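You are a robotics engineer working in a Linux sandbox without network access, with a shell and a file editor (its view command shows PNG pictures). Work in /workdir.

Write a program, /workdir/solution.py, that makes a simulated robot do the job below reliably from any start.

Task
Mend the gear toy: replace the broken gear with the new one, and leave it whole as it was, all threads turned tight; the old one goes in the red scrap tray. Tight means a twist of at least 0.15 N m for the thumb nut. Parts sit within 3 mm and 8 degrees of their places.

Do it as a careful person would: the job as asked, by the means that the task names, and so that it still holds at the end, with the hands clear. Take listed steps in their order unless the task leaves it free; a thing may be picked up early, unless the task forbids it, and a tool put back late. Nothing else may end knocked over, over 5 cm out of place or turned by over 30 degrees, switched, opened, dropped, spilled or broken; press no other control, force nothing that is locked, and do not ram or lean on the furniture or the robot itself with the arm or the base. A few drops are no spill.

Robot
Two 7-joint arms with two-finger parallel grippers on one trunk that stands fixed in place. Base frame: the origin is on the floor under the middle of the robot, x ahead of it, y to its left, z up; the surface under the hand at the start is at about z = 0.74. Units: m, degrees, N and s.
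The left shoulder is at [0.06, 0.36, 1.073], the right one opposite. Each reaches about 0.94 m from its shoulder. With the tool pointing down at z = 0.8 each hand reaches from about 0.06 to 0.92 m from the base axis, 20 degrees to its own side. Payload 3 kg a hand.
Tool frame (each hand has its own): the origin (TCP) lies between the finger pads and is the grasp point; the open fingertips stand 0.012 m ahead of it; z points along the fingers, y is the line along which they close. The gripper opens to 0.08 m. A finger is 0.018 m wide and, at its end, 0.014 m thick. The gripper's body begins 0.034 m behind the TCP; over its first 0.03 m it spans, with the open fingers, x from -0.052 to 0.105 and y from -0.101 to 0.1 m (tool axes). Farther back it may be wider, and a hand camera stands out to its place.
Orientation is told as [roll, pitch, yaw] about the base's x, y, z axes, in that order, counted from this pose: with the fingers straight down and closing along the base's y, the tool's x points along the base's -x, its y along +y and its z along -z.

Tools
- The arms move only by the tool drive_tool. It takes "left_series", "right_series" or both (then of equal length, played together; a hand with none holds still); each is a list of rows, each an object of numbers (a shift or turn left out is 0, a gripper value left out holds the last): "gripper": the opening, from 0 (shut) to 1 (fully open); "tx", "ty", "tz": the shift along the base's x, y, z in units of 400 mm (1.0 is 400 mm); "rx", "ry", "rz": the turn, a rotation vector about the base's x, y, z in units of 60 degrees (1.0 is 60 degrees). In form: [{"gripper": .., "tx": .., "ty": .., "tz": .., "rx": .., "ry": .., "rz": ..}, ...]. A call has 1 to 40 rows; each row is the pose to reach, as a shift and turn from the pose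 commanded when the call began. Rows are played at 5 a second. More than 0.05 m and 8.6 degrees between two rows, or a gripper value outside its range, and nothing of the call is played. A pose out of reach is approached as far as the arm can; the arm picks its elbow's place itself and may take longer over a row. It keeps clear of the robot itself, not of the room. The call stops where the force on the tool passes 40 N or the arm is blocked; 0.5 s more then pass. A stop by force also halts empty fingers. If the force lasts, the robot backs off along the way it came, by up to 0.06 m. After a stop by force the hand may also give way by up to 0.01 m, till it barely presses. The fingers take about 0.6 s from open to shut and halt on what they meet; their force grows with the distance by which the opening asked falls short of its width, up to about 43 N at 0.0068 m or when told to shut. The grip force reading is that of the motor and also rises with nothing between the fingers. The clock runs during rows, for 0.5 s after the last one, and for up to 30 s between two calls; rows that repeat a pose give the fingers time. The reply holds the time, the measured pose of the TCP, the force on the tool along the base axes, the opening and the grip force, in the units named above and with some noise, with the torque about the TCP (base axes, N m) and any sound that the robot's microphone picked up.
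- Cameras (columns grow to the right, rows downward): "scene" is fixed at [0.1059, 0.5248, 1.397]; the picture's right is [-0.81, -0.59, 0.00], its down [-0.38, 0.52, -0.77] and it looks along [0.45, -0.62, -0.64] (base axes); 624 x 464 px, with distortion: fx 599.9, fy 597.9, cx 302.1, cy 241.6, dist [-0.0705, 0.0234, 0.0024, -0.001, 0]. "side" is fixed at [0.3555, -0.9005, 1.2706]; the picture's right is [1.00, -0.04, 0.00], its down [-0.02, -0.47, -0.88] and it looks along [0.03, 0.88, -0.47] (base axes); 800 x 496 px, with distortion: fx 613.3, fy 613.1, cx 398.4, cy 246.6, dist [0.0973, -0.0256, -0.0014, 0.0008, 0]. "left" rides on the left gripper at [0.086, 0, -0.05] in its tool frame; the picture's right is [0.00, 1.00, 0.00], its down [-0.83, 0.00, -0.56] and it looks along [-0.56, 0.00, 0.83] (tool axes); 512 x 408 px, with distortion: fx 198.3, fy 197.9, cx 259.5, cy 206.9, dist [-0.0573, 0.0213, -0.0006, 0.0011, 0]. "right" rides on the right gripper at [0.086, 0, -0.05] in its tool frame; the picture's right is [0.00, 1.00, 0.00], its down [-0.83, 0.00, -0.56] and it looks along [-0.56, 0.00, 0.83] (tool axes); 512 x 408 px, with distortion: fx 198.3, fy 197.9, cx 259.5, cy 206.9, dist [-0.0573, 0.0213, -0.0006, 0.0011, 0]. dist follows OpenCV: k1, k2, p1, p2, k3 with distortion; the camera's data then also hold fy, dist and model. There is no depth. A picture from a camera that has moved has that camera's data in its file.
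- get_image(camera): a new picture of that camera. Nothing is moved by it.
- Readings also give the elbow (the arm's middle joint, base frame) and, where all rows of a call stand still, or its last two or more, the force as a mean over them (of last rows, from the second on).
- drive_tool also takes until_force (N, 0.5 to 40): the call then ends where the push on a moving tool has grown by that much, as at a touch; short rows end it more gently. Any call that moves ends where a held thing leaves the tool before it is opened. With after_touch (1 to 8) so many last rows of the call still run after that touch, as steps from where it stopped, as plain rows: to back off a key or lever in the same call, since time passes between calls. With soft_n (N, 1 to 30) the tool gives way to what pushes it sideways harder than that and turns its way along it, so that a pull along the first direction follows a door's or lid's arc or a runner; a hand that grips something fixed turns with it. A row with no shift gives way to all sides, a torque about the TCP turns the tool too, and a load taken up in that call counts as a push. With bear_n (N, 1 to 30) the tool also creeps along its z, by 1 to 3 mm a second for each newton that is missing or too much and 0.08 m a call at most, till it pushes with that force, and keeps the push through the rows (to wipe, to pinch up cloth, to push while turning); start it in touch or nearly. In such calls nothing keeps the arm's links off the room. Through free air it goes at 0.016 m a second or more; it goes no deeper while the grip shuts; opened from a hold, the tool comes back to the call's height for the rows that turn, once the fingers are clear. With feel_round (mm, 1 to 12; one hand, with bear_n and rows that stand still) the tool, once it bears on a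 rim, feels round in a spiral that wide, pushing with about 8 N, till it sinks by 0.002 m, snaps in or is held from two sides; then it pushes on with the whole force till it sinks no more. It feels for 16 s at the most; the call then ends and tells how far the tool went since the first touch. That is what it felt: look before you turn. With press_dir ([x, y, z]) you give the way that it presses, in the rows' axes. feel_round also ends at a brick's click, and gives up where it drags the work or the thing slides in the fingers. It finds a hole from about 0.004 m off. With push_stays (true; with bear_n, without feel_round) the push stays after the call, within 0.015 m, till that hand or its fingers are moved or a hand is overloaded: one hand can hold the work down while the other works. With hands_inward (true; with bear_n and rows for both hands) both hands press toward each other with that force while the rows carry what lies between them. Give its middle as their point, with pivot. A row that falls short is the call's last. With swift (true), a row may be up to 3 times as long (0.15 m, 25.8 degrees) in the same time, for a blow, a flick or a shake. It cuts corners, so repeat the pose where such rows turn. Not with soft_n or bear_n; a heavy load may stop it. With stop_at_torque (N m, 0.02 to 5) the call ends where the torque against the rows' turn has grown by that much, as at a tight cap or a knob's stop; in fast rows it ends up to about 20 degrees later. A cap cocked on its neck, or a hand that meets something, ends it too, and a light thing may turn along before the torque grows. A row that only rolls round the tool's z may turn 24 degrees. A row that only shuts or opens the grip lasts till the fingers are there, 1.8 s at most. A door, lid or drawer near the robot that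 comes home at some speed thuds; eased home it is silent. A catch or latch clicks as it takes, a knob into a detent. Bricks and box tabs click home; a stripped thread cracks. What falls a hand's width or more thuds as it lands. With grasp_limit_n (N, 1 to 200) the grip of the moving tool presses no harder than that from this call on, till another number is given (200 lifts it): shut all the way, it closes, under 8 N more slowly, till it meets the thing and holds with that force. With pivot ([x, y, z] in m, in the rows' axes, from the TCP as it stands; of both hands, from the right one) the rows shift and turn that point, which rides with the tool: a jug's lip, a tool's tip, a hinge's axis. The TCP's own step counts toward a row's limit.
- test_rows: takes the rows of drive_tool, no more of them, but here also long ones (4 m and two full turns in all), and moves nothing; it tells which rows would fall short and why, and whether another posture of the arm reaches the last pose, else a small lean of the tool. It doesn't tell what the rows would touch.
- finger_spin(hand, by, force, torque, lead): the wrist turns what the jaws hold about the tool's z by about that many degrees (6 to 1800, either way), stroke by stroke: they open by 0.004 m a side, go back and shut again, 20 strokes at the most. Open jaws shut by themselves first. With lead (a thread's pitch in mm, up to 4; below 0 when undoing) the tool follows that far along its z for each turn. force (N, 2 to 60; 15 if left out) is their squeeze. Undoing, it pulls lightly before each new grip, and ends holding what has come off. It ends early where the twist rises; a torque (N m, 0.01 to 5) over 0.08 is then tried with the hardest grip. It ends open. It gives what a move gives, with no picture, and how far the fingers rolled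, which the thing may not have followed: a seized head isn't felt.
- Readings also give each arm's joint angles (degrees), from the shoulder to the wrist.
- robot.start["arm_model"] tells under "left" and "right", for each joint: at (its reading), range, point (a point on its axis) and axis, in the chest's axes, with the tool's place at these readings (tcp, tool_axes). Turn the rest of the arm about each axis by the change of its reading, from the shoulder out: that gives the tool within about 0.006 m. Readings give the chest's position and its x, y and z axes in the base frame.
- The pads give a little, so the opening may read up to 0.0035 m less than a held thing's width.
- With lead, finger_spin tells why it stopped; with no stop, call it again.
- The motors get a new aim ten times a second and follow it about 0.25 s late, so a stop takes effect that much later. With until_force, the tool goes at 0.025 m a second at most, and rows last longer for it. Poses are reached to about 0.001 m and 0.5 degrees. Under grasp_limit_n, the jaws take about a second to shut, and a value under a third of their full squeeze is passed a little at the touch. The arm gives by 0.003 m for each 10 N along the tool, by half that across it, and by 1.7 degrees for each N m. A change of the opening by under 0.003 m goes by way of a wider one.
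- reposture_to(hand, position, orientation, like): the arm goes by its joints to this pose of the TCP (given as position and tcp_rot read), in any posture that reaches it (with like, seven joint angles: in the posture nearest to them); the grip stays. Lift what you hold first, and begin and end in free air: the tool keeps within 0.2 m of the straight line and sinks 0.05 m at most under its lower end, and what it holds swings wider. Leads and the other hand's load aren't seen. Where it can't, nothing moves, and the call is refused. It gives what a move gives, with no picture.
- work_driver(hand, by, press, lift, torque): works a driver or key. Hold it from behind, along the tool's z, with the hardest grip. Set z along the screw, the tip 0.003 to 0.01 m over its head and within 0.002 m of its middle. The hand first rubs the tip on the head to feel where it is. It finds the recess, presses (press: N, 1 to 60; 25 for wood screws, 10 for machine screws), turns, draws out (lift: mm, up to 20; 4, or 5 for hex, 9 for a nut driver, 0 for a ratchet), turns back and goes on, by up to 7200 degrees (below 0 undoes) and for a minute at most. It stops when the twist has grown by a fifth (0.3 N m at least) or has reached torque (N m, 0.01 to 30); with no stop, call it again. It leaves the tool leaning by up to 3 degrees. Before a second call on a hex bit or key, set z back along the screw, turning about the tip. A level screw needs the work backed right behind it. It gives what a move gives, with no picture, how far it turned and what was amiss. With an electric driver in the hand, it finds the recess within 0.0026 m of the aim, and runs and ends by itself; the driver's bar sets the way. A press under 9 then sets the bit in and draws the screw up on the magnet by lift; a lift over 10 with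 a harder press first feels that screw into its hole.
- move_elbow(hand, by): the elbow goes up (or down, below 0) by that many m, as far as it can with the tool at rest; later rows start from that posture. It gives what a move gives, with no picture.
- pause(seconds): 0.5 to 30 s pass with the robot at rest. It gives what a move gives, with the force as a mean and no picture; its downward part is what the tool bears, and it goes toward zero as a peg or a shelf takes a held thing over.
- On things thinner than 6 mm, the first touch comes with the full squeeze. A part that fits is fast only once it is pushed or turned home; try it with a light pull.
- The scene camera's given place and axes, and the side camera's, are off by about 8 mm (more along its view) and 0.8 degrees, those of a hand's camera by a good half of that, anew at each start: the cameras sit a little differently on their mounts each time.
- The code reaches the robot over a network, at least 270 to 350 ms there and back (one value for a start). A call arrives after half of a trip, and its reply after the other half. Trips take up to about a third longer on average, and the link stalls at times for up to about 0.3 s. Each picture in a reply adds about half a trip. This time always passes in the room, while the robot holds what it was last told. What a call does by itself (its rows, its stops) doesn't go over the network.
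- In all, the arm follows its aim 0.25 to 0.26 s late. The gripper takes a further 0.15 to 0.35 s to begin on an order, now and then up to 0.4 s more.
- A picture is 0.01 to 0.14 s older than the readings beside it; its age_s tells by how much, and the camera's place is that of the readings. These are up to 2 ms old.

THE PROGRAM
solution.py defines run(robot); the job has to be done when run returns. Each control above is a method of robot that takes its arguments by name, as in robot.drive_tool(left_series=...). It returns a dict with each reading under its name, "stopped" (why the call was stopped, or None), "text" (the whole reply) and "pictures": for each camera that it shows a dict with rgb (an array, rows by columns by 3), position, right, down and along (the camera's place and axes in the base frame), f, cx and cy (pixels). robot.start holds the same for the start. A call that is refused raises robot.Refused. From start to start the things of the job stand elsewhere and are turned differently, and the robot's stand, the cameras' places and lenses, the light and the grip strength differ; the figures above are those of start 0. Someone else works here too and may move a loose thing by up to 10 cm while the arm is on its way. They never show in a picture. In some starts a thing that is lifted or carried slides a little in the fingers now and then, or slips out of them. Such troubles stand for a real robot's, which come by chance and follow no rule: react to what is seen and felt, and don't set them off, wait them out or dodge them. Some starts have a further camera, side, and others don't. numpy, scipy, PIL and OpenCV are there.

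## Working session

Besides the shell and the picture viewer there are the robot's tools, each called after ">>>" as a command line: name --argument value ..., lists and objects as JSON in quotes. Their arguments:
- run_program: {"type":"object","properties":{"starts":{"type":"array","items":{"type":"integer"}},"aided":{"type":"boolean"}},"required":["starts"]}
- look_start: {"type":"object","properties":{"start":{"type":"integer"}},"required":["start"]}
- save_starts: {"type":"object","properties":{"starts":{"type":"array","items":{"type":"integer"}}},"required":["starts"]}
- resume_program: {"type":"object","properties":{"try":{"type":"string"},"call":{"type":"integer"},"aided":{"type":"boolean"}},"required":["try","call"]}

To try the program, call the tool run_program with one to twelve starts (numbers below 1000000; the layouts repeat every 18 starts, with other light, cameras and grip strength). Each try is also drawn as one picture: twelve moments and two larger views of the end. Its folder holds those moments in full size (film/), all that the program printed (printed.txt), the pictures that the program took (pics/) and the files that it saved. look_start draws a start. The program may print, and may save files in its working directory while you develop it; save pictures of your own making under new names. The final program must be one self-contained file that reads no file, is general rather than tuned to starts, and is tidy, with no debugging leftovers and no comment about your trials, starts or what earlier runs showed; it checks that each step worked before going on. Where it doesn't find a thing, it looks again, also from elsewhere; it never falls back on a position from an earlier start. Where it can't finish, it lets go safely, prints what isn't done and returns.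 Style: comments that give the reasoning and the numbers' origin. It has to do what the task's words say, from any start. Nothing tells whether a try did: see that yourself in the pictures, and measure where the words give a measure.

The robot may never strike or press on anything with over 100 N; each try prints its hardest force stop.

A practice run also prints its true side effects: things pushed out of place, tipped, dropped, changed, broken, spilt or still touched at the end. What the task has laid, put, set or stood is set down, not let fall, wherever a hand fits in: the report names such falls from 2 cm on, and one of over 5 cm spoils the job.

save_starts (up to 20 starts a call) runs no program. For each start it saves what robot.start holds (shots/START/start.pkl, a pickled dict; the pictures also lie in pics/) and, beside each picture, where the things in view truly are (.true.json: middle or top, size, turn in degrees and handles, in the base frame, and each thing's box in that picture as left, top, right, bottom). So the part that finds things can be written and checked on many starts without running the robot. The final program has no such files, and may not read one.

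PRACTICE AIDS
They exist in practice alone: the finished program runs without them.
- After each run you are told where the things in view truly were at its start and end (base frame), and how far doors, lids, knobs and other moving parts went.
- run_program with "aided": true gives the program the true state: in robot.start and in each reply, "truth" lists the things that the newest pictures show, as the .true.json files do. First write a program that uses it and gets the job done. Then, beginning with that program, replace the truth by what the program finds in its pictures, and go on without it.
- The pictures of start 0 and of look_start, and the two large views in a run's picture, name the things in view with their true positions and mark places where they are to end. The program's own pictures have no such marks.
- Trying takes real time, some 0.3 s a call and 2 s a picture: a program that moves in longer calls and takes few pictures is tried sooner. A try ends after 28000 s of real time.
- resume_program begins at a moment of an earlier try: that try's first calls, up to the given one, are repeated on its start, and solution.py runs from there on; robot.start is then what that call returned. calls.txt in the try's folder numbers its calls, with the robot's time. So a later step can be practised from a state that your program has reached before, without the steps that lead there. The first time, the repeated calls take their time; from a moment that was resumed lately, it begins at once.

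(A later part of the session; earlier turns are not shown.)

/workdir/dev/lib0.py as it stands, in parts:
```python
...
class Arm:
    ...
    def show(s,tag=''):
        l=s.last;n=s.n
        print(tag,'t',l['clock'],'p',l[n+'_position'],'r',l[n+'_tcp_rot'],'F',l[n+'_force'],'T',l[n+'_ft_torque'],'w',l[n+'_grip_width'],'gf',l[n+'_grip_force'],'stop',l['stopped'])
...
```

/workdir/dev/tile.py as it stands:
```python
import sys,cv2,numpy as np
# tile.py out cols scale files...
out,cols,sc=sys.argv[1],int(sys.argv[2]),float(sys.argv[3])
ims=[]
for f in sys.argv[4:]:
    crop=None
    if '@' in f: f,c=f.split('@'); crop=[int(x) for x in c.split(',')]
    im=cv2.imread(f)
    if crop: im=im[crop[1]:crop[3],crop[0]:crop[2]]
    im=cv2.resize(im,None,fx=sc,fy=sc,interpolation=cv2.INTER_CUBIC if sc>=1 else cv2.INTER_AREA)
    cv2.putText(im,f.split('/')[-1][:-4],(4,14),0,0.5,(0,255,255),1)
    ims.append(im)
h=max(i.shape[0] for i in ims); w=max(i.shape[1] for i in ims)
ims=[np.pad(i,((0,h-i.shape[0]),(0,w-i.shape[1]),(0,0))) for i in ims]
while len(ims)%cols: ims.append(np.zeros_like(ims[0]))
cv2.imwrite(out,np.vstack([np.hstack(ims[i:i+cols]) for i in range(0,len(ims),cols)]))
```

```bash
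cd /workdir; cat > dev/col.py <<'EOF'
import json,glob,pickle,cv2,numpy as np
L=pickle.load(open('dev/layouts.pkl','rb'))
def proj(p,X):
    R=np.array([p['right'],p['down'],p['along']]);K=np.array([[p['f'],0,p['cx']],[0,p['fy'],p['cy']],[0,0,1]])
    Xc=(np.array(X)-p['position'])@R.T
    return cv2.projectPoints(Xc.reshape(-1,1,3),np.zeros(3),np.zeros(3),K,np.array(p['dist'],float))[0].reshape(-1,2)
for s in range(18):
    st=pickle.load(open(f'shots/{s}/start.pkl','rb'))
    for c in ('left','right'):
        p=st['pictures'][c]; im=p['rgb'].astype(float); out=[]
        T={t['name']:t for t in json.load(open(f'shots/{s}/pics/000_{c}.true.json'))['things']}
        for n in ('repair board','gear toy base','new gear','red scrap tray','flower wheel'):
            if n not in T: continue
            b=np.clip(T[n]['box'],0,[512,360,512,360]); q=im[b[1]:b[3],b[0]:b[2]].reshape(-1,3)
            if len(q)<100: continue
            l=np.log(q+4)
            sc={'repair board':-np.abs(l[:,1]-l[:,0]-0.2)-np.abs(l[:,2]-l[:,1]),'gear toy base':2*l[:,1]-l[:,0]-l[:,2],'new gear':l[:,0]-l[:,2],'red scrap tray':l[:,0]-l[:,1],'flower wheel':l[:,0]+l[:,2]-2*l[:,1]}[n]
            m=np.median(q[sc>np.percentile(sc,70)],axis=0); k=np.log(m+4)
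            out.append('%s %3d %+.2f %+.2f'%(n[:3],m.max(),k[0]-k[1],k[2]-k[1]))
        if out: print(s,c[0],'f%.0f'%p['f'],' | '.join(out))
EOF
python dev/col.py; python dev/tile.py dev/a.png 6 0.53 $(for s in 0 1 2 3 4 5 6 7 8 9 10 11 12 13 14 15 16 17; do echo shots/$s/pics/000_right.png; done)
```

```text
Traceback (most recent call last):
  File "/workdir/dev/col.py", line 14, in <module>
    b=np.clip(T[n]['box'],0,[512,360,512,360]); q=im[b[1]:b[3],b[0]:b[2]].reshape(-1,3)
              ~~~~^^^^^^^
KeyError: 'box'
```

View /workdir/dev/a.png

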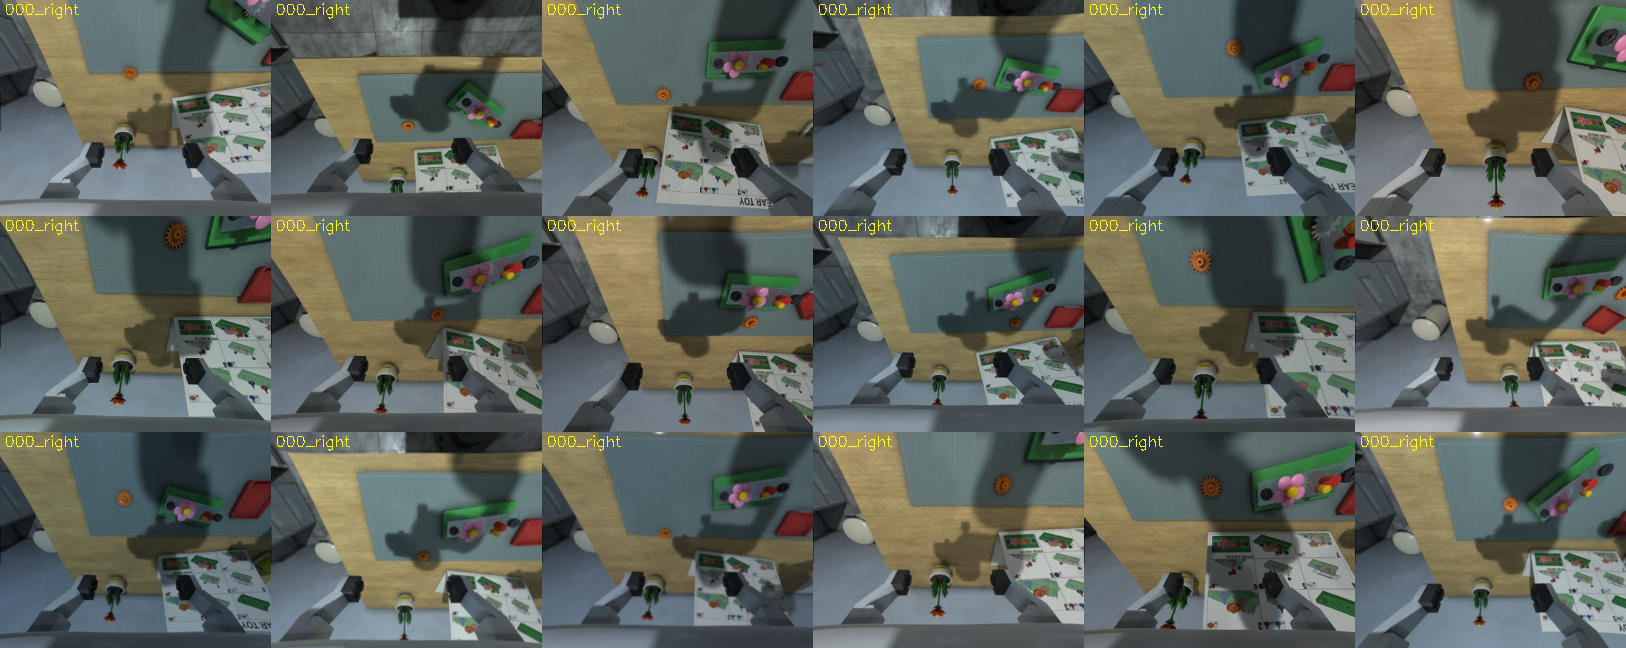

